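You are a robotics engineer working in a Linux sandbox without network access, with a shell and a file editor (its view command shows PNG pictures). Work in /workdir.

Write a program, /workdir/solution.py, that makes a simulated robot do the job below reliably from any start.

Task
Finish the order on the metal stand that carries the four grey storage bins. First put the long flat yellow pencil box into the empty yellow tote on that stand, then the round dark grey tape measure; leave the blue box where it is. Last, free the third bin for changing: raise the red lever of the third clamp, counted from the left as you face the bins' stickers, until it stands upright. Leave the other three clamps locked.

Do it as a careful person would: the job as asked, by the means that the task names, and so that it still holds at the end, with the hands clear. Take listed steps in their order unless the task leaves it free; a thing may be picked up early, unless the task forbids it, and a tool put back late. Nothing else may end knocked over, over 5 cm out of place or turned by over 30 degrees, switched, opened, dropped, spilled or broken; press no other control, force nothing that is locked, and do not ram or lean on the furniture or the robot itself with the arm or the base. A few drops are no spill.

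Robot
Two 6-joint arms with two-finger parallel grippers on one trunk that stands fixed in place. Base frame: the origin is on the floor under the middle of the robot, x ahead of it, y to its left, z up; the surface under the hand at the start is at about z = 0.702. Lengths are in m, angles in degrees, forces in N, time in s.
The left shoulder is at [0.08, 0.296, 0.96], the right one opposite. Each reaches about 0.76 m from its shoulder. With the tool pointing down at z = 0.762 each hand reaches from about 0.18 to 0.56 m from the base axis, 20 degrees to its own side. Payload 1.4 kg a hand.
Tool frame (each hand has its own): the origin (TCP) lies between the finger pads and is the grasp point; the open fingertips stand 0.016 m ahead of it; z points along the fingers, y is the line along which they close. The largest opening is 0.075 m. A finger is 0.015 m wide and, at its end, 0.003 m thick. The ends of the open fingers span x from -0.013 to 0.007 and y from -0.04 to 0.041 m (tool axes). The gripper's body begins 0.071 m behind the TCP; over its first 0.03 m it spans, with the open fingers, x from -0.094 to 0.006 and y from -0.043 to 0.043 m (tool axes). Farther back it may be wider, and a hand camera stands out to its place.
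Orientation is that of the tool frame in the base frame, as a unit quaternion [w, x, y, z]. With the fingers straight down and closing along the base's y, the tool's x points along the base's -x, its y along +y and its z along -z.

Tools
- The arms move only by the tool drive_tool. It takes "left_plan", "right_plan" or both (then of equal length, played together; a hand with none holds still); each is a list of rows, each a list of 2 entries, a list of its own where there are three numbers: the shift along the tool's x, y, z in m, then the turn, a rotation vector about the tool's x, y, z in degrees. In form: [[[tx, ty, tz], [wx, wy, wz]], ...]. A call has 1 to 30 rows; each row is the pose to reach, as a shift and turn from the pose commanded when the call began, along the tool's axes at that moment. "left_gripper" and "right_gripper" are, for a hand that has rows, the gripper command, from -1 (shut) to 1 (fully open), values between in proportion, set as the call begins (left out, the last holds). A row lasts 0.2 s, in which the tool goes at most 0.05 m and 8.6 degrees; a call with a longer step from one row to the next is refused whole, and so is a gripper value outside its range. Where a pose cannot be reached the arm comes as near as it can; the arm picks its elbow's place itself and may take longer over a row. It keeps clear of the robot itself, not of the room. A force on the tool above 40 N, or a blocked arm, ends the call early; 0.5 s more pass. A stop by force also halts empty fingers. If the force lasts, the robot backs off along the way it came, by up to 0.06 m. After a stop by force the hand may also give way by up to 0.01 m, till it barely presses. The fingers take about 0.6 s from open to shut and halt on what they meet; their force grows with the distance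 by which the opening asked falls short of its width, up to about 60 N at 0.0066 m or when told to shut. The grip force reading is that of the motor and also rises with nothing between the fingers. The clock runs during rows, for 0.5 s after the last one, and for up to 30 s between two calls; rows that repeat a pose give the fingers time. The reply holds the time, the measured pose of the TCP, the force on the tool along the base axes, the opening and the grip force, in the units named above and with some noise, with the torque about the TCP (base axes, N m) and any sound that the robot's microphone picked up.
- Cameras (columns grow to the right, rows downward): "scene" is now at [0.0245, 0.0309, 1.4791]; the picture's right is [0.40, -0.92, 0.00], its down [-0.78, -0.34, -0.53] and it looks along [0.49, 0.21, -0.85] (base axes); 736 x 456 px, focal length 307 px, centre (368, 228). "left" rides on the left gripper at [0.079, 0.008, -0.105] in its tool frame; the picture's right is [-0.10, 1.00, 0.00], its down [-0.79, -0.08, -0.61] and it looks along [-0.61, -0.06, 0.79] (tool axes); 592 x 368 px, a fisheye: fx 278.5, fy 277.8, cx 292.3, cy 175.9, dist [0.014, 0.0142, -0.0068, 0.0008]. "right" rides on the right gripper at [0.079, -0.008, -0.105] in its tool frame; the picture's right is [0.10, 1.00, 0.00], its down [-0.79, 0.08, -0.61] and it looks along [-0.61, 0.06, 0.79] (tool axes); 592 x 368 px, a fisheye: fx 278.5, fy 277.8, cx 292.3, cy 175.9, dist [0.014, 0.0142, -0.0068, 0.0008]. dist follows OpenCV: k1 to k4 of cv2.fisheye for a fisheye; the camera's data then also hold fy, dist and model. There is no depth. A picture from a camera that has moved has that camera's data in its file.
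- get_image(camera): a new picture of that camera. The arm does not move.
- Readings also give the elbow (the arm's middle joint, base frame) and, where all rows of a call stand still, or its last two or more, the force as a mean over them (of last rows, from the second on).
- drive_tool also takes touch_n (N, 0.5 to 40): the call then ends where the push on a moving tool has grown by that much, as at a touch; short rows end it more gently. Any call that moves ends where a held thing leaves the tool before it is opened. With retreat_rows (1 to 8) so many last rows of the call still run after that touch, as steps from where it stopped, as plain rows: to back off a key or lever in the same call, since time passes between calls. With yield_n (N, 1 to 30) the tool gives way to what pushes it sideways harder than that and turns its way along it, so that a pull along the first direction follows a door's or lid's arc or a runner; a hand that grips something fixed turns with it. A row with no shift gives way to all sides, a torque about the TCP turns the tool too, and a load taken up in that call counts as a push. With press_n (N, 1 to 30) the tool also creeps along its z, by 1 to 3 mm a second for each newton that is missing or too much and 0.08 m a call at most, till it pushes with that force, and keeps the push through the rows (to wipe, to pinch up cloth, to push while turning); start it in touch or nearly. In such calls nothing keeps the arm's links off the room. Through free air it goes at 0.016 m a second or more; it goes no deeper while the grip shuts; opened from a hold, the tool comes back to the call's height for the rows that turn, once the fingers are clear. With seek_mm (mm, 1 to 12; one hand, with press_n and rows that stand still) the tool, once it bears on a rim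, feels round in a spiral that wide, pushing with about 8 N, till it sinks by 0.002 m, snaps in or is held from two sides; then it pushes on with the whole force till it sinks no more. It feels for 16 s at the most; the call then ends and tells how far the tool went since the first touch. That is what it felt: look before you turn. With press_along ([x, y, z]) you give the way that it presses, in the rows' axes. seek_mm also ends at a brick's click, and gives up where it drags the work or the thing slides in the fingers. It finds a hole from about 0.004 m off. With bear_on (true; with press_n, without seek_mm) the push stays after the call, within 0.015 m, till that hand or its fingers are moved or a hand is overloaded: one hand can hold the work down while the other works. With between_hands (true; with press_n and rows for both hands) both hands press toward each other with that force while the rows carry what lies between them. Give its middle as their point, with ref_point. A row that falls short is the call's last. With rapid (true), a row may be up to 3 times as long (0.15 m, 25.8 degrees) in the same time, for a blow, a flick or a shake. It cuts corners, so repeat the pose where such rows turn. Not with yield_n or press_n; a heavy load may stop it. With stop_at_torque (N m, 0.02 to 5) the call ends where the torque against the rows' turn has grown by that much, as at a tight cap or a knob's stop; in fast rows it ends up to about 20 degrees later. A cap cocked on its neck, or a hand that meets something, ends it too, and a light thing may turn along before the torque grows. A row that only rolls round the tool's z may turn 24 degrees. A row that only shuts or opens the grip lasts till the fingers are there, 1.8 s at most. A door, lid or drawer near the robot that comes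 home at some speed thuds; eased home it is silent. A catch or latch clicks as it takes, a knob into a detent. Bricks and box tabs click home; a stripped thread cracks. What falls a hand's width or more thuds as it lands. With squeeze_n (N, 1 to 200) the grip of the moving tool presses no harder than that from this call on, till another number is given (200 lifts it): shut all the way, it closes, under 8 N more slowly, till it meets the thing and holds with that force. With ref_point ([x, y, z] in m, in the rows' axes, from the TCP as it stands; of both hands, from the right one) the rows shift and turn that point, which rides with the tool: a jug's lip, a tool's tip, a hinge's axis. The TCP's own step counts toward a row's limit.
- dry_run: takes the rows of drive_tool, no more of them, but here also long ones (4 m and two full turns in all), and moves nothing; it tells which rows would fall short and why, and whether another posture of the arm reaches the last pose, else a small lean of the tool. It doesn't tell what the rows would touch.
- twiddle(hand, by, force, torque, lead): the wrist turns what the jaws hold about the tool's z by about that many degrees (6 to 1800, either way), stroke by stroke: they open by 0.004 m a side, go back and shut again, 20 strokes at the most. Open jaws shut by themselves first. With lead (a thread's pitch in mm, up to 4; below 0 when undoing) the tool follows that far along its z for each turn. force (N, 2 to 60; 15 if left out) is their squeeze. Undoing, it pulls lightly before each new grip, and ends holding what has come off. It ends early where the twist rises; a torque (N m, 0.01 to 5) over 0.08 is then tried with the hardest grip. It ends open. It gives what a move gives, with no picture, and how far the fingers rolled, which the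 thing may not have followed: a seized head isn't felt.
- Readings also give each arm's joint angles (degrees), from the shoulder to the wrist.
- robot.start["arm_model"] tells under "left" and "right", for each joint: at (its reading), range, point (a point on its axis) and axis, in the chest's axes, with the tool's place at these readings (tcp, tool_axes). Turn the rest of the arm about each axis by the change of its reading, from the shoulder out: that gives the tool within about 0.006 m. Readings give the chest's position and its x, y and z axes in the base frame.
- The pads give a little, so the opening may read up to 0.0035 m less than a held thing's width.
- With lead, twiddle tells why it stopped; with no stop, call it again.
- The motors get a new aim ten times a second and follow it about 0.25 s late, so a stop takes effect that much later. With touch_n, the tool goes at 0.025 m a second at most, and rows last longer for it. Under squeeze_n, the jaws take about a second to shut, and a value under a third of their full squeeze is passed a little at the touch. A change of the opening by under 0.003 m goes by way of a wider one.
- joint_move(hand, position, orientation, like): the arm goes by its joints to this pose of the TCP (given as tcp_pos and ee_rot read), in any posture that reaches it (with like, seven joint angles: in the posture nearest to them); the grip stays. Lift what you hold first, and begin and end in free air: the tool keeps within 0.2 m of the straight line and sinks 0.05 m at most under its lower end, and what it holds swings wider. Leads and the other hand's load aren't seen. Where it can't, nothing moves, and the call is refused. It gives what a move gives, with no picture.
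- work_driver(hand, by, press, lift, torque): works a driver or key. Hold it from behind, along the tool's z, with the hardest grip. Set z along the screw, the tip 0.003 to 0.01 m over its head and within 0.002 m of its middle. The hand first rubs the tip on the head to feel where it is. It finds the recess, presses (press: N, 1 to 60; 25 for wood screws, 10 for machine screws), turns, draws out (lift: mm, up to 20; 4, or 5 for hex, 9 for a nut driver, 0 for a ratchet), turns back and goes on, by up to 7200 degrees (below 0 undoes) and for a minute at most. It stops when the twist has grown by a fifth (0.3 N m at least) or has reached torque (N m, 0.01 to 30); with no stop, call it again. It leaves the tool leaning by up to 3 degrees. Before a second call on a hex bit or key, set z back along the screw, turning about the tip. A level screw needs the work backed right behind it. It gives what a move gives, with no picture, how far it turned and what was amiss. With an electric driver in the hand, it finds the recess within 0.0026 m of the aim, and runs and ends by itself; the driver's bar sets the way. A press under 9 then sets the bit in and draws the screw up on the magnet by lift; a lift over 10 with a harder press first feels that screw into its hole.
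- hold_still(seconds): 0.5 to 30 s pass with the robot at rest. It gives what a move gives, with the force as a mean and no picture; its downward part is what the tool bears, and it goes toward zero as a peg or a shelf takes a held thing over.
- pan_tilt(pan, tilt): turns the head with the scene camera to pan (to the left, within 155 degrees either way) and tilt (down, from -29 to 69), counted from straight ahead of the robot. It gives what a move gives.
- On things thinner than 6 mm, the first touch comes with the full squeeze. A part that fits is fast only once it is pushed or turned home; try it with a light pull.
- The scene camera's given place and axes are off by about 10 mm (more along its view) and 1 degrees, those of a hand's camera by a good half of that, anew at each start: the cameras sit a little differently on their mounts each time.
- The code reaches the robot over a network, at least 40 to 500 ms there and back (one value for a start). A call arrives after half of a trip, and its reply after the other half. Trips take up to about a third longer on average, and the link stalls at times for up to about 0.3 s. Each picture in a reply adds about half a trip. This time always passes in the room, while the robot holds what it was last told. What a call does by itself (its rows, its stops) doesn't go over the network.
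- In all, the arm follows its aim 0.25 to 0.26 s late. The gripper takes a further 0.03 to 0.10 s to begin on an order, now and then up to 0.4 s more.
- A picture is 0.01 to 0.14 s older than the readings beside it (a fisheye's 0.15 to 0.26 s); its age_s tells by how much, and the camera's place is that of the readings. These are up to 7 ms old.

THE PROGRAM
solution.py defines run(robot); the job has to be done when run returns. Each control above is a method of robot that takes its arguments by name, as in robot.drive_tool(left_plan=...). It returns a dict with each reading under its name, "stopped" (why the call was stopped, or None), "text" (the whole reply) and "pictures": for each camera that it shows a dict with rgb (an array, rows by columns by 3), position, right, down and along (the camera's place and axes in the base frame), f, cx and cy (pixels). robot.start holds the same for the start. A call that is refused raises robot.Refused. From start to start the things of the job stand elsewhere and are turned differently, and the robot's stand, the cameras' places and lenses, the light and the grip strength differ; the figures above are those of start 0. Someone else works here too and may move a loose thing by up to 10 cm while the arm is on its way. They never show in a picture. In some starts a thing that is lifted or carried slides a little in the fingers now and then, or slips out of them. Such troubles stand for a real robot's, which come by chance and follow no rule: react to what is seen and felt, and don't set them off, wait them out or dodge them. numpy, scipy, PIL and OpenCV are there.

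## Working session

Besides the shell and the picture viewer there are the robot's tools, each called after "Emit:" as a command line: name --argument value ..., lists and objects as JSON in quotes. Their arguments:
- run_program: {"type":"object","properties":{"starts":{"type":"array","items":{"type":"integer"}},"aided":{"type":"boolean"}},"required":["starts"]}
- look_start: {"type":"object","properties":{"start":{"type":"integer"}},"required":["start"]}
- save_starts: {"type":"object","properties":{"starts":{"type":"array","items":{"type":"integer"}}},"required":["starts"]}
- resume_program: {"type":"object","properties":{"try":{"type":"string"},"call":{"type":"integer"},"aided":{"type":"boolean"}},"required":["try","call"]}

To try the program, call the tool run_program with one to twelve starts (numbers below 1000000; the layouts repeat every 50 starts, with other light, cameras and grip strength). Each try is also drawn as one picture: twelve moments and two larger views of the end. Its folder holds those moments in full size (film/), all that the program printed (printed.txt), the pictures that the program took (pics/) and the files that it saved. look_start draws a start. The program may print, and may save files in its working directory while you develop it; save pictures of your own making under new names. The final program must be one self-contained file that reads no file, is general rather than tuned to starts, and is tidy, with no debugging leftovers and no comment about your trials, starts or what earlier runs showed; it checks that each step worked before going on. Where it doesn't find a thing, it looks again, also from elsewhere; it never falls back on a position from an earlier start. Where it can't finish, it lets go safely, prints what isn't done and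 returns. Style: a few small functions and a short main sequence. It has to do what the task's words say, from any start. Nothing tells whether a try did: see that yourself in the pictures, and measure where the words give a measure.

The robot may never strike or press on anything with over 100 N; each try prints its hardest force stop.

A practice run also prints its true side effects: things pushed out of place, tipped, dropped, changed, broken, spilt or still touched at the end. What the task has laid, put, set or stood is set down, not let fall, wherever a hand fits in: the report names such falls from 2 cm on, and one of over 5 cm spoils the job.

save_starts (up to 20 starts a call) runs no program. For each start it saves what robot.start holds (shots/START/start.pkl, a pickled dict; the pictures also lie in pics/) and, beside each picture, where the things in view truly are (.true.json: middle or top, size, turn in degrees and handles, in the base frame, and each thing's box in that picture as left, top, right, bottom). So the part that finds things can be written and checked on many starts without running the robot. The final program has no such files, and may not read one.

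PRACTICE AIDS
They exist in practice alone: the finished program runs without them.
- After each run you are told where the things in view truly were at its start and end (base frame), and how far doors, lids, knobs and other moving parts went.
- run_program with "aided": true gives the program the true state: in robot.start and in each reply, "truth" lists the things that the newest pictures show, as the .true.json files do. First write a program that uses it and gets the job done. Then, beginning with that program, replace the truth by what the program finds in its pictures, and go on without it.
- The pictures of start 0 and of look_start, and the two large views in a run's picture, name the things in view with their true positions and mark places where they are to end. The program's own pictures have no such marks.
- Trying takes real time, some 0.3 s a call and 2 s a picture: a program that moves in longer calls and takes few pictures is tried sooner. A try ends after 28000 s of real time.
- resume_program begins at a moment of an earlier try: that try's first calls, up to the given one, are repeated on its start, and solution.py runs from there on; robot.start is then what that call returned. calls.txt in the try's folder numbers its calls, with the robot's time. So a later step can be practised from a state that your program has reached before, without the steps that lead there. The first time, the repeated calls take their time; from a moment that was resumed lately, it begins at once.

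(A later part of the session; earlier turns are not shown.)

```bash
cd /workdir && wc -l src/*.py && cat src/a_head.py src/b_plan.py
```

```text
  276 src/a_head.py
  340 src/b_plan.py
  295 src/c_vision.py
  143 src/d_arm.py
  277 src/e_job.py
 1331 total
"""Packs the pencil box and the tape measure into the tote, then opens the third clamp.

The head camera finds everything roughly and the hand cameras guide the last centimetres.
Where no one arm reaches both an item and the tote's floor, one hand sets the item down
at a spot on the stand that both reach, and the other takes it on from there.
"""
from dataclasses import dataclass, field, replace
from itertools import permutations, product

import cv2
import numpy as np
from scipy.ndimage import map_coordinates
from scipy.optimize import least_squares, minimize
from scipy.spatial.transform import Rotation

X, Y, Z = np.eye(3)
BOX, TAPE, BLUE, TOTE, HANDLE = "pencil box", "tape measure", "blue box", "tote", "red handle"

# The stand and the things on it (m).
TOP = 0.702
HALF_SIZE = {BOX: (0.09, 0.03, 0.0125), TAPE: (0.035, 0.016, 0.0335),
             BLUE: (0.05, 0.035, 0.0225), TOTE: (0.121, 0.176, 0.12), HANDLE: (0.032, 0.011, 0.006)}
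TOTE_TAPER, TOTE_CORNER, TOTE_FLOOR = 0.022, 0.03, 0.005
PIVOT_HEIGHT, CLAMP_PITCH = 0.028, 0.48
OUTER_HANDLES = np.array([(-0.0765, 0.95, 0.018), (-0.0765, -0.484, 0.018)])  # in the stand's frame
PIVOT_TO_EDGE, PIVOT_TO_BINS, BIN_HEIGHT = 0.38, 0.095, 0.31
LEVER_REST, UPRIGHT, HANDLE_RADIUS = np.radians(12.6), np.radians(75), 0.08
LEVER_STROKE = [(0, 0.085, 0.022), (10, 0.085, 0.009), (20, 0.088, 0.009), (30, 0.09, 0.009),
                (40, 0.088, 0.009), (50, 0.085, 0.009), (62, 0.08, 0.009), (75, 0.08, 0.009),
                (88, 0.08, 0.009)]  # fingertips: degrees up, m along and under it

# The arms (m, rad). Joints: swing, shoulder, elbow, wrist pitch, wrist yaw, roll.
SIDE = {"left": 1, "right": -1}
SHOULDER, UPPER, FORE, WRIST, HAND, CRANK = 0.02, 0.264, 0.2522, 0.074, 0.1664, 0.044
BEND = np.radians(13.76)
LOW, HIGH = np.radians([[-140, -30, 28, -83, -80, -113], [140, 112, 165, 83, 80, 113]])
STRETCHED = np.radians(45)  # with the elbow straighter than this, the arm is unsteady
LEANING = np.radians([0, 24, 55, 78, 0, 0])  # a posture that frees the head's view to the sides
OVERRUN = 0.06  # how far a correction may go past these limits
STIFFNESS = np.array([80, 80, 80, 10, 10, 10])  # N m per rad
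NUDGE = 1e-5
NUDGES = np.vstack([np.zeros(6), NUDGE * np.eye(6)])  # for slopes by the joint angles
OPEN, FINGERTIP = 0.075, 0.016
FINGER = np.array([(-41.2, 0, -35), (-26.3, 0, -12), (-15.7, 0, 4), (-4.6, 0, 16), (7, 0, 16), (7, 2.4, 16),
                   (7, 7.3, -10.9), (7, 23.4, -49.3), (7, 23.4, -66)]) / 1000  # outline for the hand camera
HAND_CAMERA = np.array([0.079, 0, -0.105])
CRUISE = TOP + 0.33  # a height of the tool that clears the tote
REACH = 0.74  # over the stand's top, from an arm's base
PLATE, PLATE_HALF = np.array([(0.045, 0, 0.88), (0.11, 0.415, 0.015)])  # which carries the arms
SQUEEZE = {BOX: 24, TAPE: 40}  # N; the box is of card
SLIDE = 0.04  # how far a load may slide toward the fingertips unnoticed
PUSH = 0.07  # how far a thing that cannot be gripped where it lies is pushed
ROOM = 0.045  # clearance beyond which a pose counts as quite free
EXTRA_CARRY = 3.0  # cost of one more pick and set-down, as against that of tight clearances
ON_STAND = (0.05, 0.05, 1e-4, 1e-4, 1e-4, 0.5)  # how far off a guessed pose may be (m, rad)
BY_HAND = (0.02, 0.02, 0.012, 0.05, 0.05, 0.1)


class Setback(Exception):
    """A step did not work out; the job may go on after a fresh look."""


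@dataclass
class Thing:
    """A loose thing: its middle, its axes (x the long one, z up) and half its size along them."""
    name: str
    p: np.ndarray
    R: np.ndarray
    half: np.ndarray
    share: float = 0.0  # how much of its outline showed in the picture

    @property
    def yaw(self):
        return np.arctan2(self.R[1, 0], self.R[0, 0])

    @property
    def tipped(self):
        return self.half[2] != HALF_SIZE[self.name][2]


class Stand:
    """The stand's frame: its origin is the third lever's pivot, its x points to the bins."""

    def __init__(self, x, y, yaw):
        self.p, self.yaw, self.R = np.array([x, y, TOP + PIVOT_HEIGHT]), yaw, turn("Z", yaw)

    def at(self, local):
        return self.p + local @ self.R.T

    def local(self, points):
        return (points - self.p) @ self.R

    def from_edge(self, points):
        return self.local(points)[..., 0] + PIVOT_TO_EDGE

    def side_of(self, hand):
        """1 if that arm stands to the left of the third lever, else -1."""
        return 1 if self.local(arm_base(hand))[1] > 0 else -1


@dataclass
class Scene:
    """What is known of the stand, the tote and the small things."""
    stand: Stand = None
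    tote: Thing = None
    items: dict = field(default_factory=dict)
    mishaps: list = field(default_factory=list)  # postures at which a pick or a set-down failed

    def without(self, name):
        return replace(self, items={n: t for n, t in self.items.items() if n != name})

    def in_tote(self, place):
        return outside_tote(place[:3], self.tote) < 0


# ---------------------------------------------------------------- geometry

def turn(axes, *angles):
    """Rotation matrices from turns about the named moving axes."""
    angles = np.stack(np.broadcast_arrays(*angles), -1)
    return Rotation.from_euler(axes, angles.reshape(-1, len(axes))).as_matrix().reshape(
        angles.shape[:-1] + (3, 3))


def grid(*ranges):
    return np.array(list(product(*ranges)), float)


def apply(R, v):
    return np.einsum("...ij,...j->...i", R, v)


def dot(a, b):
    return (a * b).sum(-1)


def norm(v):
    return np.sqrt(dot(v, v))


BALL = np.vstack([np.eye(3), -np.eye(3), grid(*[(-0.58, 0.58)] * 3)])


def resting(name, x, y, yaw):
    half = np.array(HALF_SIZE[name])
    return Thing(name, np.array([x, y, TOP + half[2]]), turn("Z", yaw), half)


def lever_point(stand, angle, radius, under=0.0):
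    """A point so far along the lever and so far under it, the lever raised by this angle."""
    local = -np.multiply.outer(radius, X) - np.multiply.outer(under, Z)
    return stand.at(apply(turn("Y", angle + LEVER_REST), local))


def handle_at(stand, angle=0.0):
    return Thing(HANDLE, lever_point(stand, angle, HANDLE_RADIUS), turn("ZY", stand.yaw, angle + LEVER_REST),
                 np.array(HALF_SIZE[HANDLE]))


def arm_base(hand):
    return np.array([0.06, 0.3 * SIDE[hand], 0.96])


def forward(hand, q):
    """Tool position, tool axes and the centres of balls that cover the forearm and wrist."""
    swing, shoulder, elbow, pitch, yaw, roll = np.moveaxis(q, -1, 0)[..., None]
    out = np.cos(swing) * X + np.sin(swing) * Y

    def way(angle):
        return out * np.sin(angle) + Z * np.cos(angle)

    link, under = way(shoulder + elbow + pitch), way(shoulder + elbow + pitch + np.pi / 2)
    knuckle = (arm_base(hand) + SHOULDER * out + UPPER * way(shoulder)
               + FORE * way(shoulder + elbow - BEND))
    wrist = knuckle + WRIST * link
    z = link * np.cos(yaw) + np.cross(Z, out) * np.sin(yaw)
    x = under * np.cos(roll) + np.cross(z, under) * np.sin(roll)
    balls = [knuckle - back * way(shoulder + elbow) for back in (0.2, 0.15, 0.1, 0.05, 0)]
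    balls += [wrist, wrist - 0.06 * under, knuckle - 0.04 * under + 0.02 * link]
    return wrist + HAND * z + CRANK * x, np.stack([x, np.cross(z, x), z], -1), np.stack(balls, -2)


ARM_RADII = [0.032, 0.03, 0.03, 0.03, 0.042, 0.035, 0.04, 0.035]


def inverse(hand, p, R):
    """Joint angles for tool poses; a pose out of reach gives angles beyond the limits."""
    x, z = R[..., 0], R[..., 2]
    wrist = p - HAND * z - CRANK * x - arm_base(hand)
    swing = np.arctan2(wrist[..., 1], wrist[..., 0])
    out = np.cos(swing)[..., None] * X + np.sin(swing)[..., None] * Y
    slope = np.arctan2(dot(z, out), z[..., 2]) % (2 * np.pi)
    u = dot(wrist, out) - SHOULDER - WRIST * np.sin(slope)
    v = wrist[..., 2] - WRIST * np.cos(slope)
    fold = np.arccos(np.clip((u * u + v * v - UPPER ** 2 - FORE ** 2) / (2 * UPPER * FORE), -1, 1))
    shoulder = np.arctan2(u, v) - np.arctan2(FORE * np.sin(fold), UPPER + FORE * np.cos(fold))
    under = out * np.cos(slope)[..., None] - Z * np.sin(slope)[..., None]
    yaw = np.arcsin(np.clip(dot(z, np.cross(Z, out)), -1, 1))
    roll = np.arctan2(dot(x, np.cross(z, under)), dot(x, under))
    return np.stack([swing, shoulder, fold + BEND, slope - shoulder - fold - BEND, yaw, roll], -1)


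def reachable(q, spare=0.0):
    return ((q >= LOW + spare) & (q <= HIGH - spare)).all(-1)


def limited(q):
    return np.clip(q, LOW - OVERRUN, HIGH + OVERRUN)


def shifted(hand, q, by):
    """Joint angles that put the tool so far from where these angles put it."""
    p, R, _ = forward(hand, q)
    return limited(inverse(hand, p + by, R))


def hand_balls(gap):
    """Balls (x, y, z, radius) in the tool frame that cover the gripper at this opening."""
    balls = [(0.088, 0, -0.117, 0.022), (0.05, 0, -0.12, 0.016), (0.01, 0, -0.12, 0.022),
             (-0.044, 0, -0.11, 0.033), (-0.078, 0, -0.08, 0.016)]
    for side in (-1, 1):
        y = side * gap / 2
        balls += [(-0.003, y, 0.01, 0.006), (-0.012, y, -0.018, 0.014), (-0.03, y, -0.045, 0.02)]
        balls += [(x, side * max(gap / 2 + 0.014, 0.032), -0.066, 0.012) for x in (-0.082, -0.003)]
    return np.array(balls)


def thing_balls(thing):
    """Balls that fill a thing, in the frame that its pose is given in."""
    radius = thing.half.min()
    along = np.linspace(-1, 1, int(thing.half[0] / 0.016) + 1)
    inner = np.unique(grid(along, (-1, 1), (-1, 1)) * (thing.half - radius), axis=0)
    return np.c_[thing.p + inner @ thing.R.T, np.full(len(inner), radius)]


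def box_distance(local, half):
    beyond = np.abs(local) - half
    return norm(np.maximum(beyond, 0)) + np.minimum(beyond.max(-1), 0)


def outside_tote(points, tote):
    """Level distance from the tote's wall, below zero within it."""
    inset = np.clip(1 - (points[..., 2:] - TOP) / (2 * tote.half[2]), 0, 1) * TOTE_TAPER
    local = ((points - tote.p) @ tote.R)[..., :2]
    return box_distance(local, tote.half[:2] - inset - TOTE_CORNER) - TOTE_CORNER


def clearance(points, radii, scene):
    """Free room round the balls of one body, which has to be on one side of the tote's wall.

    Room to low things, which are passed slowly, counts double.
    """
    x, y, z = np.moveaxis(scene.stand.local(points) + PIVOT_HEIGHT * Z, -1, 0)
    wall, over = outside_tote(points, scene.tote), z - 2 * scene.tote.half[2]
    side = np.sign(np.take_along_axis(wall, z.argmin(-1)[..., None], -1))
    tote = np.where(over > 0, np.hypot(wall, over), np.maximum(side * wall, over))
    bins = np.maximum(PIVOT_TO_BINS - x, z - BIN_HEIGHT)
    beside = (y + CLAMP_PITCH / 2) % CLAMP_PITCH - CLAMP_PITCH / 2
    low = [box_distance(np.stack([x, beside, z], -1), (0.11, 0.015, 0.06))]
    low += [box_distance((points - t.p) @ t.R, t.half) for t in scene.items.values()]
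    plate = box_distance(np.maximum(points - PLATE, (-np.inf, -np.inf, 0)), PLATE_HALF)  # and all under it
    return np.minimum(np.min([tote, bins, plate], 0) - radii, 2 * (np.min(low, 0) - radii))


def body(hand, q, balls):
    """Centres and radii of the arm's balls and of the given ones, which ride with the tool."""
    p, R, arm = forward(hand, q)
    riding = p[..., None, :] + balls[:, :3] @ np.swapaxes(R, -1, -2)
    return np.concatenate([arm, riding], -2), np.r_[ARM_RADII, balls[:, 3]]


def crowding(room):
    """The cost of having only so much clearance."""
    return np.where(room > 0.003, (np.maximum(ROOM - room, 0) / 0.02) ** 3, np.inf)


# ---------------------------------------------------------------- planning

def densify(path, step=0.04):
    """The same joint path in steps of at most so many radians."""
    legs = [np.linspace(a, b, int(np.abs(b - a).max() / step) + 2)[1:]
            for a, b in zip(path[:-1], path[1:])]
    return np.vstack([path[0], *legs])


def resample(path, along, at):
    return np.stack([np.interp(at, along, joint) for joint in path.T], -1)


def reach(hand, p, R):
    """Joint angles for a tool pose, the tool leaning outward as far as the arm needs."""
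    swing = inverse(hand, p, R)[0]
    options = inverse(hand, p, turn("ZYZ", swing, -np.radians(np.arange(0, 70, 0.5)), -swing) @ R)
    excess = np.maximum(np.maximum(options - HIGH, LOW - options), 0)[:, :5].sum(1)
    return limited(options[excess.argmin()])


def climb(hand, q, height):
    """Joint path straight up to a height."""
    p, R, _ = forward(hand, q)
    return [q] + [reach(hand, np.r_[p[:2], z], R) for z in np.arange(height, p[2] + 0.003, -0.02)[::-1]]


def resting_posture(hand, aside):
    """A posture out of the head's sight of a stand that lies so many degrees toward this arm's side."""
    return np.radians([(70 + np.clip(aside, 0, 65)) * SIDE[hand], 5, 85, 65, 0, 0])


def waiting_posture(hand, stand):
    """A posture to one side that keeps a load over the stand."""
    across = stand.local(arm_base(hand))[1] + 0.15 * SIDE[hand]
    p = stand.at(np.array([0.14 - PIVOT_TO_EDGE, across, CRUISE - stand.p[2]]))
    return reach(hand, p, turn("ZY", stand.yaw, np.radians(160)))


def lookout(hand, place):
    """A posture high over the stand from which the hand's camera looks down on this place."""
    way = place - arm_base(hand)
    q = np.radians(grid((-20, -10, 0, 10, 20), range(-20, 56, 5), range(32, 120, 5), (60, 70, 80),
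                        (-25, 0, 25), (-100, -50, 0, 50, 100)))
    q[:, 0] += np.arctan2(way[1], way[0])
    p, R, _ = forward(hand, q)
    sight = place - p - apply(R, HAND_CAMERA)
    off_centre = (dot(sight, R[..., 0]) / norm(sight) + 0.4) ** 2 + (dot(sight, R[..., 1]) / norm(sight)) ** 4
    return q[(off_centre + 30 * (p[:, 2] - CRUISE) ** 2 + 10 * norm(sight[:, :2]) ** 2).argmin()]


def travel_room(hand, q, balls, scene):
    points, radii = body(hand, q, balls)
    return np.minimum(clearance(points, radii, scene), 1.5 * (points[..., 2] - radii - TOP))


def relax(hand, path, balls, scene):
    """Shortens a joint path while pushing it away from the obstacles."""
    along = np.r_[0, np.cumsum(norm(np.diff(forward(hand, path)[0], axis=0)) + 0.002)]
    path = resample(path, along, np.linspace(0, along[-1], int(along[-1] / 0.025) + 4))
    weight, unit = np.array([12, 12, 8, 4, 4, 1.2]), 0.05

    def cost(flat):
        q = flat.reshape(-1, 6) * unit
        lack = np.maximum(ROOM + 0.01 - travel_room(hand, q + NUDGES[:, None], balls, scene), 0)
        near = ((lack / 0.03) ** 3).sum(-1)
        steps = np.diff(np.vstack([path[0], q, path[-1]]), axis=0)
        slope = (near[1:] - near[0]).T / NUDGE - 2 * weight * np.diff(steps, axis=0)
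        return near[0].sum() + (weight * steps ** 2).sum(), slope.ravel() * unit

    best = minimize(cost, path[1:-1].ravel() / unit, jac=True, method="L-BFGS-B",
                    bounds=list(zip(LOW / unit, HIGH / unit)) * (len(path) - 2), options={"maxiter": 60})
    return densify(np.vstack([path[0], best.x.reshape(-1, 6) * unit, path[-1]]))


def route(hand, start, goal, balls, scene):
    """A clear joint path: low and direct if there is known to be room, else over the tote's rim."""
    if not scene.tote:
        return climb(hand, start, CRUISE) + [goal]

    def spare(path):
        room = travel_room(hand, path, balls, scene).min(-1)
        return room.min() - min(room[0], room[-1], 0.03)

    paths = []
    for height in (0, TOP + 0.18, TOP + 0.38):
        paths.append(densify(climb(hand, start, height) + climb(hand, goal, height)[::-1]))
        paths.append(relax(hand, paths[-1], balls, scene))
        if spare(paths[-1]) > -0.004:
            return paths[-1]
    best = max(paths, key=spare)
    if spare(best) < -0.02:
        raise Setback("no clear way for the arm")
    return best


def grips_for(thing):
    """Ways to hold a thing from above: tool positions and axes in its frame, and their costs."""
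    shifts = (-0.04, -0.02, 0, 0.02, 0.04) if thing.half[0] > 0.06 else (0,)
    shift, lean = grid(shifts, np.radians(range(-35, 36, 7))).T
    cost = (shift / 0.025) ** 2 + (lean / 0.6) ** 2
    return shift[:, None] * X + 0.005 * Z, turn("Y", np.pi + lean), cost


def release_gap(thing):
    return min(2 * thing.half[1] + 0.016, OPEN)


def tips_below(R, gap):
    """How far the lower fingertip hangs under the grasp point."""
    return np.abs(R[..., 2, :]) @ (0.007, gap / 2, FINGERTIP)


def holding_poses(thing, spots, grip_p, grip_R):
    """Tool poses (grips by spots) that hold the thing at spots (x, y, floor, yaw, bank, cost)."""
    axes = turn("ZX", spots[:, 3], spots[:, 4])
    p = spots[:, :3] + thing.half[2] * Z + apply(axes, grip_p[:, None])
    R = axes @ grip_R[:, None]
    too_low = np.maximum(spots[:, 2] + tips_below(R, release_gap(thing)) + 0.001 - p[..., 2], 0)
    return p + too_low[..., None] * axes[..., 2], R


def spot_costs(hand, thing, spots, grip_p, grip_R, gap, scene):
    """How hard it is to hold the thing with each grip at each spot; infinite if impossible."""
    p, R = holding_poses(thing, spots, grip_p, grip_R)
    q = inverse(hand, p, R)
    able = reachable(q, 0.07)
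    points, radii = body(hand, q[able], hand_balls(gap))
    above = np.where(radii > 0.01, 3 * (points[..., 2] - radii - TOP), 1)
    cost = np.full(able.shape, np.inf)
    cost[able] = crowding(np.minimum(clearance(points, radii, scene), above).min(-1))
    cost += (np.maximum(STRETCHED - q[..., 2], 0) / 0.12) ** 2
    return cost + spots[:, 5] + sum(1.5 * np.exp(-(norm(q - bad) / 0.15) ** 2) for bad in scene.mishaps)


def footprints(thing, spots):
    """The thing's balls as it rests at each spot."""
    balls = thing_balls(replace(thing, p=thing.half[2] * Z, R=np.eye(3)))
    return spots[:, None, :3] + apply(turn("Z", spots[:, 3])[:, None], balls[:, :3]), balls[:, 3]


def free_spots(thing, spots, scene):
    """Those spots at which the thing has room, the cramped ones at a higher cost."""
    spots[:, 5] += crowding(clearance(*footprints(thing, spots), scene).min(-1) + 0.005)
    return spots[np.isfinite(spots[:, 5])]


def pick_spots(thing):
    """Where the thing lies, with the twists and banks that the closing jaws can take up."""
    twists, steepest = ((-0.35, 0, 0.35), 0.55) if thing.half[1] < 0.02 else ((0,), 0.32)
    flip, twist, bank = grid((0, np.pi), twists, np.linspace(-steepest, steepest, 15)).T
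    cost = (twist / 0.2) ** 2 + (2.5 * bank / steepest) ** 2
    return np.c_[np.tile(thing.p - thing.half[2] * Z, (len(cost), 1)), thing.yaw + flip + twist, bank, cost]


def varied(thing, spots):
    """The spots also half a turn round, and with the thing banked a little."""
    flip, bank = grid((0, np.pi), (-0.12, 0, 0.12)).T
    change = np.c_[np.zeros((len(flip), 3)), flip, bank, (bank * thing.half[2] / 0.0025) ** 2]
    return (spots + change[:, None]).reshape(-1, 6)


def least_by_spot(cost):
    """The least cost at each spot, out of the costs of all grips at the varied spots."""
    return np.min(np.split(cost.min(0), 6), 0)


def tote_spots(thing, scene):
    """Free spots on the tote's floor, and at a higher cost on the pencil box if that lies there."""
    x, y, yaw = grid(np.linspace(-0.06, 0.06, 9), np.linspace(-0.1, 0.1, 9),
                     np.radians(range(0, 180, 15))).T
    places = scene.tote.p[:2] + np.c_[x, y] @ scene.tote.R[:2, :2].T
    spots = [np.c_[places, 0 * x + TOP + TOTE_FLOOR, scene.tote.yaw + yaw, 0 * x, 0 * x]]
    box = scene.items.get(BOX)
    if box and scene.in_tote(box.p) and not box.tipped:
        spots += [np.r_[box.p + box.R @ (along, 0, box.half[2] + 0.002), box.yaw + twist, 0, 2 + abs(twist)]
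                  for along, twist in grid(np.linspace(-0.05, 0.05, 5), np.radians(range(-90, 90, 15)))]
    return free_spots(thing, np.vstack(spots), scene)


def leave_room(thing, spots, later, scene):
    """Adds to each spot in the tote the cost of setting a later thing down beside it."""
    others = tote_spots(later, scene)
    grip_p, grip_R, grip_cost = grips_for(later)
    cost = [spot_costs(hand, later, varied(later, others), grip_p, grip_R, release_gap(later), scene)
            + grip_cost[:, None] for hand in SIDE]
    cost = least_by_spot(np.vstack(cost))
    others, cost = others[cost < 10], cost[cost < 10]
    points, radii = footprints(replace(later, half=later.half + 0.012 * Y), others)
    for spot in spots:
        local = ((points - spot[:3]) @ turn("Z", spot[3]))[..., :2]
        room = (box_distance(local, thing.half[:2]) - radii).min(-1)
        spot[5] += (cost + crowding(2 * room)).min(initial=12)
    return spots


def stand_spots(thing, hands, scene):
    """Free spots on the front of the stand's top, in the head's sight and in these hands' reach."""
    spots = grid(np.arange(0.05, 0.2, 0.02) - PIVOT_TO_EDGE, np.arange(-0.5, 0.7, 0.025), [-PIVOT_HEIGHT],
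                 scene.stand.yaw + np.radians(range(0, 180, 20)), [0], [0])
    spots[:, :3] = scene.stand.at(spots[:, :3])
    for hand in hands:
        spots = spots[norm(spots[:, :2] - arm_base(hand)[:2]) < REACH]
    points, radii = footprints(thing, spots)
    spots[:, 5] = (norm(spots[:, :2] - thing.p[:2])
                   + 0.5 * crowding((scene.stand.from_edge(points) - radii).min(-1) - 0.005))
    in_sight = box_distance((points - PLATE)[..., :2], 1.4 * PLATE_HALF[:2]) > 0.03
    return free_spots(thing, spots[(in_sight & (outside_tote(points, scene.tote) > 0)).all(-1)], scene)


def relay_spots(thing, taker, goals, scene):
    """Spots on the stand from which the taker's hand can bring the thing on, even if it is laid amiss."""
    spots = stand_spots(thing, SIDE, scene)
    grip_p, grip_R, cost = grips_for(thing)
    cost = cost + spot_costs(taker, thing, goals, grip_p, grip_R, release_gap(thing), scene).min(1)
    picks = [spot_costs(taker, thing, varied(thing, spots + (shift, -shift, 0, twist, 0, 0)),
                        grip_p, grip_R, OPEN, scene) for shift, twist in grid((-0.007, 0.007), (-0.12, 0.12))]
    spots[:, 5] = np.max([least_by_spot(cost[:, None] + pick) for pick in picks], 0) + EXTRA_CARRY
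    return varied(thing, spots[np.isfinite(spots[:, 5])])


@dataclass
class Move:
    """One carry: the hand, its grip, and the spots where it picks the thing up and sets it down."""
    thing: Thing
    hand: str
    grip_p: np.ndarray
    grip_R: np.ndarray
    origin: np.ndarray
    goal: np.ndarray
    cost: float

    def pose(self, spot):
        p, R = holding_poses(self.thing, spot[None], self.grip_p, self.grip_R)
        return p[0, 0], R[0, 0]


def easiest_carry(hand, thing, goals, scene):
    grip_p, grip_R, grip_cost = grips_for(thing)
    origins = pick_spots(thing)
    pick = spot_costs(hand, thing, origins, grip_p, grip_R, OPEN, scene)
    place = spot_costs(hand, thing, goals, grip_p, grip_R, release_gap(thing), scene)
    total = grip_cost + pick.min(1) + place.min(1, initial=np.inf)
    g = total.argmin()
    goal = goals[place[g].argmin()] if len(goals) else None
    return Move(thing, hand, grip_p[[g]], grip_R[[g]], origins[pick[g].argmin()], goal, total[g])


def resting_spot(move, scene):
    """A spot on the stand at which to give up a carry."""
    spots = varied(move.thing, stand_spots(move.thing, [move.hand], scene))
    spots = np.vstack([np.r_[move.origin[:5], 10], spots])
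    return spots[spot_costs(move.hand, move.thing, spots, move.grip_p, move.grip_R, OPEN, scene).argmin()]


def toward_tote(name, scene, later):
    """The easiest carry of a thing into the tote, or else to within the other hand's reach."""
    thing, rest = scene.items[name], scene.without(name)
    goals = tote_spots(thing, rest)
    if later:
        goals = leave_room(thing, goals, resting(later, 0, 0, 0), rest)
    goals = varied(thing, goals)
    moves = [easiest_carry(hand, thing, goals, rest) for hand in SIDE]
    if all(move.cost > EXTRA_CARRY for move in moves):
        moves += [easiest_carry(giver, thing, relay_spots(thing, taker, goals, rest), rest)
                  for giver, taker in permutations(SIDE)]
    return min(moves, key=lambda move: move.cost)


def plan_move(name, scene, later):
    """The next carry for the named thing; where the later one is in its way, that goes aside."""
    move = toward_tote(name, scene, later)
    if later in scene.items and move.cost > 3 * EXTRA_CARRY:
        freed = toward_tote(name, scene.without(later), later)
        if freed.cost + 1.5 * EXTRA_CARRY < move.cost:
            thing, rest = scene.items[later], scene.without(later)
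            spots = stand_spots(thing, ["right"], rest)
            for busy in (freed.origin, freed.goal):
                spots = spots[norm(spots[:, :2] - busy[:2]) > 0.17]
            spots[:, 5] += sum(norm(spots[:, :2] - other.p[:2]) < 0.12 for other in rest.items.values())
            aside = easiest_carry("right", thing, varied(thing, spots), rest)
            if aside.cost + freed.cost + EXTRA_CARRY < move.cost:
                return aside
    return move


def plan_push(thing, scene):
    """The hand and the two postures between which shut fingertips push a thing into the open."""
    rest, options = scene.without(thing.name), []
    R = turn("ZYZ", *np.radians(grid(range(0, 360, 30), (130, 145, 160, 175), range(0, 360, 30))).T)
    for hand, angle in product(SIDE, np.radians(range(0, 360, 30))):
        way = turn("Z", thing.yaw + angle) @ X
        spots = np.array([np.r_[thing.p[:2] + d * way[:2], TOP, thing.yaw] for d in np.linspace(0, PUSH, 5)])
        points, radii = footprints(thing, spots)
        to_edge = scene.stand.from_edge(points) - radii
        room = np.minimum(clearance(points, radii, rest), to_edge).min(-1)
        if room.min() < min(room[0] - 0.015, 0.01) or to_edge[-1].min() < 0.01:
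            continue
        behind = 0.025 + 1 / np.abs(way @ thing.R / thing.half).max()
        tips = np.array([spots[0, :3] - behind * way, spots[-1, :3] - (behind - 0.02) * way]) + 0.008 * Z
        q = inverse(hand, tips[:, None] - FINGERTIP * R[..., 2], R)
        cost = np.where(reachable(q, 0.07).all(0), 2 * R[:, 2, 2] - 50 * min(room[-1], 0.1), np.inf)
        for postures, obstacles in zip(q, (scene, rest)):
            cost += 0.3 * crowding(clearance(*body(hand, postures, hand_balls(0)), obstacles).min(-1))
        options.append((cost.min() + np.sin(2 * angle) ** 2, hand, q[:, cost.argmin()]))
    cost, hand, path = min(options, key=lambda option: option[0], default=(np.inf, None, None))
    if not np.isfinite(cost):
        raise Setback(f"neither hand gets at the {thing.name}")
    return hand, path


def plan_stroke(hand, scene):
    """Joint path that takes the shut fingertips under the third lever and up, and its cost."""
    angle, radius, under = np.transpose(LEVER_STROKE)
    stand, side = scene.stand, scene.stand.side_of(hand)
    tips = lever_point(stand, np.radians(angle), radius, under) - 0.006 * side * stand.R @ Y
    heading, slope, roll = np.radians(grid(range(-5, 86, 5), range(10, 46, 5), range(-135, 136, 15))).T
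    R = turn("ZYZ", stand.yaw - side * heading, np.pi / 2 + slope, roll)
    entry = tips[0] - 0.05 * turn("Z", stand.yaw - side * heading) @ X
    total, paths = np.zeros(1), None
    for tip in np.broadcast_arrays(entry, *tips):
        q = inverse(hand, tip - FINGERTIP * R[..., 2], R)
        able = reachable(q, 0.07)
        q = q[able]
        points, radii = body(hand, q, hand_balls(0))
        far = norm(points - tip[able, None]) > 0.06
        room = np.minimum(clearance(points, radii, scene), 2 * (points[..., 2] - radii - TOP))
        cost = crowding(np.where(far, room, 1).min(-1)) + (slope[able] / 0.5) ** 2
        q, cost = q[np.isfinite(cost)], cost[np.isfinite(cost)]
        if not len(q):
            return None, np.inf
        if paths is None:
            total, paths = cost, q[:, None]
            continue
        ways = total + 30 * norm(q[:, None] - paths[:, -1]) ** 2
        total = ways.min(1) + cost
        paths = np.concatenate([paths[ways.argmin(1)], q[:, None]], 1)
    return paths[total.argmin()], total.min()
```

```bash
cd /workdir && cat src/d_arm.py src/e_job.py
```

```text
# ---------------------------------------------------------------- motion

class Arm:
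    """One arm: its readings, the posture last commanded (aim), and its moves."""

    def __init__(self, robot, hand):
        self.robot, self.hand = robot, hand
        self.load = None  # the held thing, in the tool frame
        self.note(robot.start)
        self.aim = self.q
        self.mount_score = finger_match(robot.start["pictures"][hand], self.p, self.R)

    def note(self, reply):
        self.p = np.array(reply[f"{self.hand}_tcp_pos"])
        self.R = Rotation.from_quat(np.roll(reply[f"{self.hand}_ee_rot"], -1)).as_matrix()
        self.q = inverse(self.hand, self.p, self.R)
        self.elbow = np.array(reply[f"{self.hand}_elbow"])
        self.gap = reply[f"{self.hand}_finger_gap"]

    def call(self, control, **arguments):
        try:
            reply = control(**arguments)
        except self.robot.Refused as refusal:
            raise Setback(refusal) from None
        self.note(reply)
        return reply

    def play(self, postures, **options):
        """Plays one row for each posture; a stop, or the loss of the load, is a setback."""
        (p0, R0, _), (p, R, _) = forward(self.hand, self.aim), forward(self.hand, postures)
        rows = np.stack([(p - p0) @ R0, Rotation.from_matrix(R0.T @ R).as_rotvec(degrees=True)], 1)
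        reply = self.call(self.robot.drive_tool, **{f"{self.hand}_plan": rows.tolist()}, **options)
        cut_short = reply["stopped"] or "out of reach" in reply["text"]
        self.aim = self.q if cut_short else postures[-1]
        if self.load and (self.gap < self.load.half.min() or "left the tool" in reply["text"]):
            name, self.load = self.load.name, None
            raise Setback(f"the {name} slipped out of the fingers")
        if cut_short:
            raise Setback(reply["stopped"] or f"the {self.hand} arm fell short")

    def drive(self, path, pace=0.035):
        """Follows a joint path with a soft start and end, at up to pace metres a row."""
        path = densify(np.vstack([self.aim, path]))
        p, R, _ = forward(self.hand, path)
        swept = Rotation.from_matrix(np.swapaxes(R[:-1], 1, 2) @ R[1:]).magnitude()
        along = np.r_[0, np.cumsum(np.maximum(norm(np.diff(p, axis=0)) / pace, swept / 0.13) + 1e-6)]
        count = int(along[-1]) + 3 if along[-1] > 1 else 1
        speed = np.minimum(np.minimum(np.arange(count) + 1, np.arange(count, 0, -1)), 3)
        stops = resample(path, along, np.cumsum(speed) / speed.sum() * along[-1])
        for part in np.array_split(stops, (count + 29) // 30):
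            self.play(part)

    def balls(self):
        loads = [self.load, replace(self.load, p=self.load.p + SLIDE * Z)] if self.load else []
        return np.vstack([hand_balls(self.gap), *map(thing_balls, loads)])

    def travel(self, goal, scene):
        self.drive(route(self.hand, self.aim, goal, self.balls(), scene))

    def settle(self, goal, within=0.0015):
        """Moves to the goal and makes up for the lag of the soft joints; gives what is left of it."""
        target = forward(self.hand, goal)[0]
        for _ in range(4):
            if norm(self.p - target) < within and np.abs(goal - self.q)[4:].max() < 0.02:
                break
            self.drive(limited(goal + np.clip(self.aim - self.q, -0.03, 0.03)), 0.015)
        return self.p - target

    def shift(self, by):
        self.drive(shifted(self.hand, self.aim, np.linspace(0.25, 1, 4)[:, None] * by), 0.015)

    def rise(self, by):
        self.drive(climb(self.hand, self.aim, self.p[2] + by), 0.02)

    def jaws(self, gap, squeeze=40):
        self.play(self.aim[None], squeeze_n=squeeze, **{f"{self.hand}_gripper": min(2 * gap / OPEN - 1, 1)})

    def lag(self):
        """How far the tool stands above its aim."""
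        return self.p[2] - forward(self.hand, self.aim)[0][2]

    def lay_down(self):
        """Goes down in small steps until something bears the load, lets go and lifts clear."""
        free = self.lag()
        for _ in range(10):
            self.shift(-0.007 * Z)
            if self.lag() - free > 0.01:
                break
        else:
            raise Setback("nothing bears the load")
        self.shift(0.005 * Z)
        gap, self.load = release_gap(self.load), None
        self.jaws(gap)
        self.rise(0.07)

    def heave(self):
        """Pushes upward a little harder each time, until what holds the tool down gives way."""
        start, height = self.aim, self.p[2]
        heights = forward(self.hand, start + NUDGES)[0][:, 2]
        give = (heights[1:] - heights[0]) / NUDGE / STIFFNESS
        for newtons in range(2, 22, 2):
            self.play(limited(start + newtons * give)[None])
            if self.p[2] > height + 0.025:
                return
        raise Setback("the lever does not give way")

    def park(self, scene):
        aside = np.degrees(scene.stand.yaw) * SIDE[self.hand]
        rest = waiting_posture(self.hand, scene.stand) if self.load else resting_posture(self.hand, aside)
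        if np.abs(self.aim - rest).max() > 0.1:
            self.travel(rest, scene)
            self.anchor()

    def anchor(self):
        """Commands the aim outright, since rows only count from a pose that a stop leaves unknown."""
        p, R, _ = forward(self.hand, self.aim)
        orientation = np.roll(Rotation.from_matrix(R).as_quat(), 1).tolist()
        self.call(self.robot.joint_move, hand=self.hand, position=p.tolist(), orientation=orientation)

    def hide(self, view):
        """Masks the arm and its load in a view of the head's camera."""
        upper = np.linspace(arm_base(self.hand), self.elbow, 7)
        for centre, radius in [*zip(*body(self.hand, self.q, self.balls())), *product(upper, [0.05])]:
            view.hidden |= view.cover(centre + (radius + 0.012) * BALL)

    def view(self):
        """A picture of the hand's camera, the gripper masked; open fingers show how the camera sits."""
        picture = self.robot.get_image(camera=self.hand)["pictures"][self.hand]
        if self.gap > OPEN - 0.002:
            self.mount_score += finger_match(picture, self.p, self.R)
        view = View(picture, np.r_[MOUNT_SHIFTS[self.mount_score.argmax()], 0, 0, 0])
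        palm = self.p + grid((-0.09, 0.007), (-0.062, 0.062), (-0.09, -0.06)) @ self.R.T
        for part in (palm, *finger_lines(self.p, self.R, self.gap)):
            view.hidden |= view.cover(part, 4)
        return view

    def look_at(self, place, scene):
        self.travel(lookout(self.hand, np.r_[place[:2], TOP]), scene)
        view = self.view()
        self.park(scene)
        return view


# ---------------------------------------------------------------- the job

class Job:
    """The robot, its arms, and what has been seen so far."""

    def __init__(self, robot):
        self.robot = robot
        self.arms = {hand: Arm(robot, hand) for hand in ("right", "left")}
        self.scene = Scene()
        self.head_mount = np.zeros(6)
        self.misses = 0  # picks in a row that failed
        self.close_ups = {}  # things that a hand camera saw lying otherwise than the head did

    def head_view(self, pan, tilt):
        """A picture of the head's camera, the robot itself masked."""
        self.robot.pan_tilt(pan=float(pan), tilt=tilt)
        view = View(self.robot.get_image(camera="scene")["pictures"]["scene"], self.head_mount)
        view.hidden |= view.cover(PLATE + PLATE_HALF * grid((-1, 1), (-1, 1), (-1, 1)), 3)
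        for arm in self.arms.values():
            arm.hide(view)
        return view

    def stand_view(self, pan=5):
        return self.head_view(np.degrees(self.scene.stand.yaw) + pan, 52)


def attempt(step, *arguments, tries=3):
    """Repeats a step until it tells that it is done."""
    for _ in range(tries):
        try:
            if step(*arguments):
                return True
        except Setback as trouble:
            print(f"Setback: {trouble}")
    return False


def get_bearings(job):
    """Looks round for the row of clamps: with the arms swung aside, then if need be leaning ahead."""
    views, turns = [], ((100, 50), (55, 62), (10, 33), (5, 52), (-45, 62), (-95, 52))
    for offset in (0, -22, 22):
        for arm in job.arms.values():
            arm.travel(LEANING if offset else resting_posture(arm.hand, 0), job.scene)
            arm.anchor()
        views += [job.head_view(pan + offset, tilt) for pan, tilt in turns]
        job.head_mount, job.scene.stand = calibrate_head(views)
        if job.scene.stand:
            return True
    raise Setback("the row of clamps is not in sight")


def park_arms(job):
    for arm in job.arms.values():
        arm.park(job.scene)
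    return True


def sightings(job, names):
    """What ever more views show: the head's, then the hands' into the tote, past it and by the plate."""
    scene, stand = job.scene, job.scene.stand
    for pan in (5, -30):
        yield find_things(job.stand_view(pan), stand, names)
    if not scene.tote:
        raise Setback("the tote is not in sight")
    free = sorted((arm for arm in job.arms.values() if not arm.load),
                  key=lambda arm: norm(arm_base(arm.hand) - scene.tote.p))
    yield find_in_tote(free[0].look_at(scene.tote.p, scene), scene, {BOX, TAPE} & set(names))
    for arm in free:
        past_tote = scene.tote.p + stand.R @ (0.05, 0.2 * SIDE[arm.hand], 0)
        by_plate = stand.at(stand.local(arm_base(arm.hand)) * Y - 0.5 * PIVOT_TO_EDGE * X)
        for place in (past_tote, by_plate):
            yield find_things(arm.look_at(place, scene), stand, names)


def tote_stays(job):
    """Whether the tote still stands where it was seen."""
    known = job.scene.tote
    tote = locate(job.stand_view(), ways_to_lie(TOTE, [known.p], known.yaw), 0.11, ON_STAND)
    return bool(tote) and norm(corners(tote) - corners(known)).max() < 0.025


def certainty(thing):
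    """From 0 for a thing not seen to 1 for one that there is no mistaking."""
    return 0 if not thing else 1 if thing.name in (TOTE, BLUE) else min(thing.share / 0.6, 1)


def as_seen_close(thing, close_up):
    """The thing, but turned as a hand's camera has just seen it at the same place."""
    if not close_up or norm(close_up.p - thing.p) > 0.05:
        return thing
    return replace(close_up, p=np.r_[thing.p[:2], TOP + close_up.half[2]], R=turn("Z", close_up.yaw))


def survey(job):
    """Finds the tote and the loose things afresh.

    Packed things are looked for only if the tote has moved. The blue box, once seen, is not
    searched for: it counts as still there unless it shows elsewhere.
    """
    park_arms(job)
    scene = job.scene
    found = {name: thing for name, thing in scene.items.items() if scene.in_tote(thing.p)}
    if found and not tote_stays(job):
        found = {}
    known = [*found, *(arm.load.name for arm in job.arms.values() if arm.load)]
    names = [name for name in (TOTE, BLUE, BOX, TAPE) if name not in known]
    blue = {name: thing for name, thing in scene.items.items() if name == BLUE}
    for things in sightings(job, names):
        found |= {name: max(found.get(name), thing, key=certainty) for name, thing in things.items()}
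        scene.tote = found.get(TOTE, scene.tote)
        if all(certainty((blue | found).get(name)) == 1 for name in names):
            break
    scene.items = {name: as_seen_close(thing, job.close_ups.pop(name, None))
                   for name, thing in (blue | found).items() if name != TOTE}


def pick(job, arm, move):
    """Goes down over the thing, sighting it twice on the way, then grips and lifts it."""
    thing, (p, R) = move.thing, move.pose(move.origin)
    to_top = (thing.p[2] + thing.half[2] + tips_below(R, OPEN) - p[2]) * Z

    def posture(seen, lift):
        return reach(arm.hand, seen.p + seen.R @ thing.R.T @ (p - thing.p) + lift,
                     turn("Z", seen.yaw - thing.yaw) @ R)

    arm.jaws(OPEN)
    arm.travel(posture(thing, to_top + 0.04 * Z), job.scene)
    seen = locate(arm.view(), ways_to_lie(thing.name, [thing.p], thing.yaw), 0.045, BY_HAND)
    if seen and (seen.tipped != thing.tipped or np.cos(seen.yaw - thing.yaw) < 0.95):
        job.close_ups[thing.name], seen = seen, None
    if seen:
        arm.settle(posture(seen, to_top + 0.014 * Z), 0.003)
        seen = locate(arm.view(), [seen], 0.015, BY_HAND)
    if not seen:
        raise Setback(f"the {thing.name} does not lie as it was seen")
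    for above_top in (0.005, -0.003):
        arm.settle(posture(seen, to_top + above_top * Z))
    if arm.settle(posture(seen, 0), 0.004)[2] > 0.01:
        raise Setback(f"the fingers did not get round the {thing.name}")
    arm.jaws(0, SQUEEZE[thing.name])
    if abs(arm.gap - 2 * thing.half[1]) > 0.01:
        raise Setback(f"no good grip on the {thing.name}")
    del job.scene.items[thing.name]
    arm.load = replace(thing, p=-move.grip_p[0] @ move.grip_R[0], R=move.grip_R[0].T)
    arm.rise(0.06)


def set_down(job, arm, move, spot):
    """Takes the load to a spot, with an eye on the tote, lowers it until it bears and lets go."""
    thing, (p, R) = move.thing, move.pose(spot)
    for height in [CRUISE, p[2] + 0.06][not job.scene.in_tote(spot):]:
        if not tote_stays(job):
            raise Setback("the tote is not where it was seen")
        arm.travel(reach(arm.hand, np.r_[p[:2], height], R), job.scene)
    if norm(arm.settle(reach(arm.hand, p + 0.025 * Z, R), 0.003)) > 0.022:
        raise Setback(f"something is in the way of the {thing.name}")
    arm.lay_down()
    laid = replace(thing, p=spot[:3] + thing.half[2] * Z, R=turn("Z", spot[3]))
    seen = locate(arm.view(), [laid], 0.04, BY_HAND)
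    if not seen:
        raise Setback(f"the {thing.name} does not show where it was set down")
    job.scene.items[thing.name] = seen


def give_up(job, arm, move):
    """Ends a carry that went wrong: the hand lifts clear and puts any load back on the stand."""
    if not arm.load:
        arm.jaws(max(arm.gap, release_gap(move.thing)))
    arm.rise(CRUISE - arm.p[2] if job.scene.in_tote(arm.p) else 0.06)
    if arm.load:
        survey(job)
        set_down(job, arm, move, resting_spot(move, job.scene))
    return True


def let_go(arm):
    """The last resort: lowers any load on the spot until it bears."""
    if arm.load:
        arm.shift((TOP + 0.06 - arm.p[2]) * Z)
        arm.lay_down()
    return True


def carry(job, move):
    """One pick and set-down; after a setback the hand ends empty."""
    arm = job.arms[move.hand]
    try:
        job.misses += 1
        pick(job, arm, move)
        job.misses = 0
        set_down(job, arm, move, move.goal)
    except Setback:
        job.scene.mishaps.append(inverse(arm.hand, *move.pose(move.goal if arm.load else move.origin)))
        if not attempt(give_up, job, arm, move):
            attempt(let_go, arm)
        raise


def push_free(job, thing):
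    """Pushes a thing that cannot be gripped where it lies into the open."""
    job.misses = 0
    hand, path = plan_push(thing, job.scene)
    arm = job.arms[hand]
    arm.jaws(0)
    arm.travel(climb(hand, path.mean(0), TOP + 0.13)[-1], job.scene)
    seen = locate(arm.view(), [thing], 0.03, BY_HAND)
    if seen:
        path = shifted(hand, path, (seen.p - thing.p) * (1, 1, 0))
    arm.drive(climb(hand, path[0], TOP + 0.11)[::-1], 0.015)
    if arm.settle(path[0], 0.004)[2] < 0.015:
        arm.drive(path, 0.008)
        arm.drive(path[0] + 0.75 * (path[1] - path[0]))
    arm.rise(0.08)


def pack(job, name, later=None):
    """Brings the named thing one carry nearer to the tote; true once it lies in there."""
    survey(job)
    if name not in job.scene.items:
        raise Setback(f"the {name} is nowhere to be seen")
    if job.scene.in_tote(job.scene.items[name].p):
        return True
    move = plan_move(name, job.scene, later)
    if np.isfinite(move.cost) and job.misses < 3:
        carry(job, move)
    else:
        push_free(job, move.thing)
    return False


def sight_handle(arm, stand):
    """The third clamp's handle as the hand's camera shows it, and the angle it is raised by."""
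    guesses = [handle_at(stand, angle) for angle in np.radians(range(0, 101, 20))]
    handle = locate(arm.view(), guesses, 0.03, BY_HAND)
    if not handle:
        return None, 0.0
    x, _, z = stand.local(handle.p)
    return handle, np.arctan2(z, -x) - LEVER_REST


def raise_lever(job):
    """Lifts the third clamp's handle on the shut fingertips; true if it then stands upright."""
    survey(job)
    stand = job.scene.stand
    strokes = {hand: plan_stroke(hand, job.scene) for hand in job.arms}
    arm = job.arms[min(strokes, key=lambda hand: strokes[hand][1])]
    path = strokes[arm.hand][0]
    if path is None:
        raise Setback("no hand gets at the third lever")
    arm.jaws(0)
    arm.travel(climb(arm.hand, path[0], TOP + 0.12)[-1], job.scene)
    handle, angle = sight_handle(arm, stand)
    if angle > UPRIGHT:
        return True
    if handle and angle < 0.4:
        path = shifted(arm.hand, path, handle.p - handle_at(stand).p)
    arm.settle(path[0])
    arm.drive(path[1:3], 0.01)
    arm.heave()
    arm.drive(path[norm(forward(arm.hand, path)[0] - arm.p).argmin():], 0.01)
    arm.shift(stand.R @ (-0.05, 0.02 * stand.side_of(arm.hand), 0.01))
    return sight_handle(arm, stand)[1] > UPRIGHT


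def run(robot):
    job = Job(robot)
    steps = [("find the stand's clamps", lambda: attempt(get_bearings, job)),
             (f"put the {BOX} into the tote", lambda: attempt(pack, job, BOX, TAPE, tries=20)),
             (f"put the {TAPE} into the tote", lambda: attempt(pack, job, TAPE, tries=20)),
             ("raise the third clamp's lever", lambda: attempt(raise_lever, job, tries=5))]
    while steps and steps[0][1]():
        del steps[0]
    if job.scene.tote:
        attempt(park_arms, job)
    print("Not done: " + "; ".join(what for what, _ in steps) if steps else "The job is done.")
```

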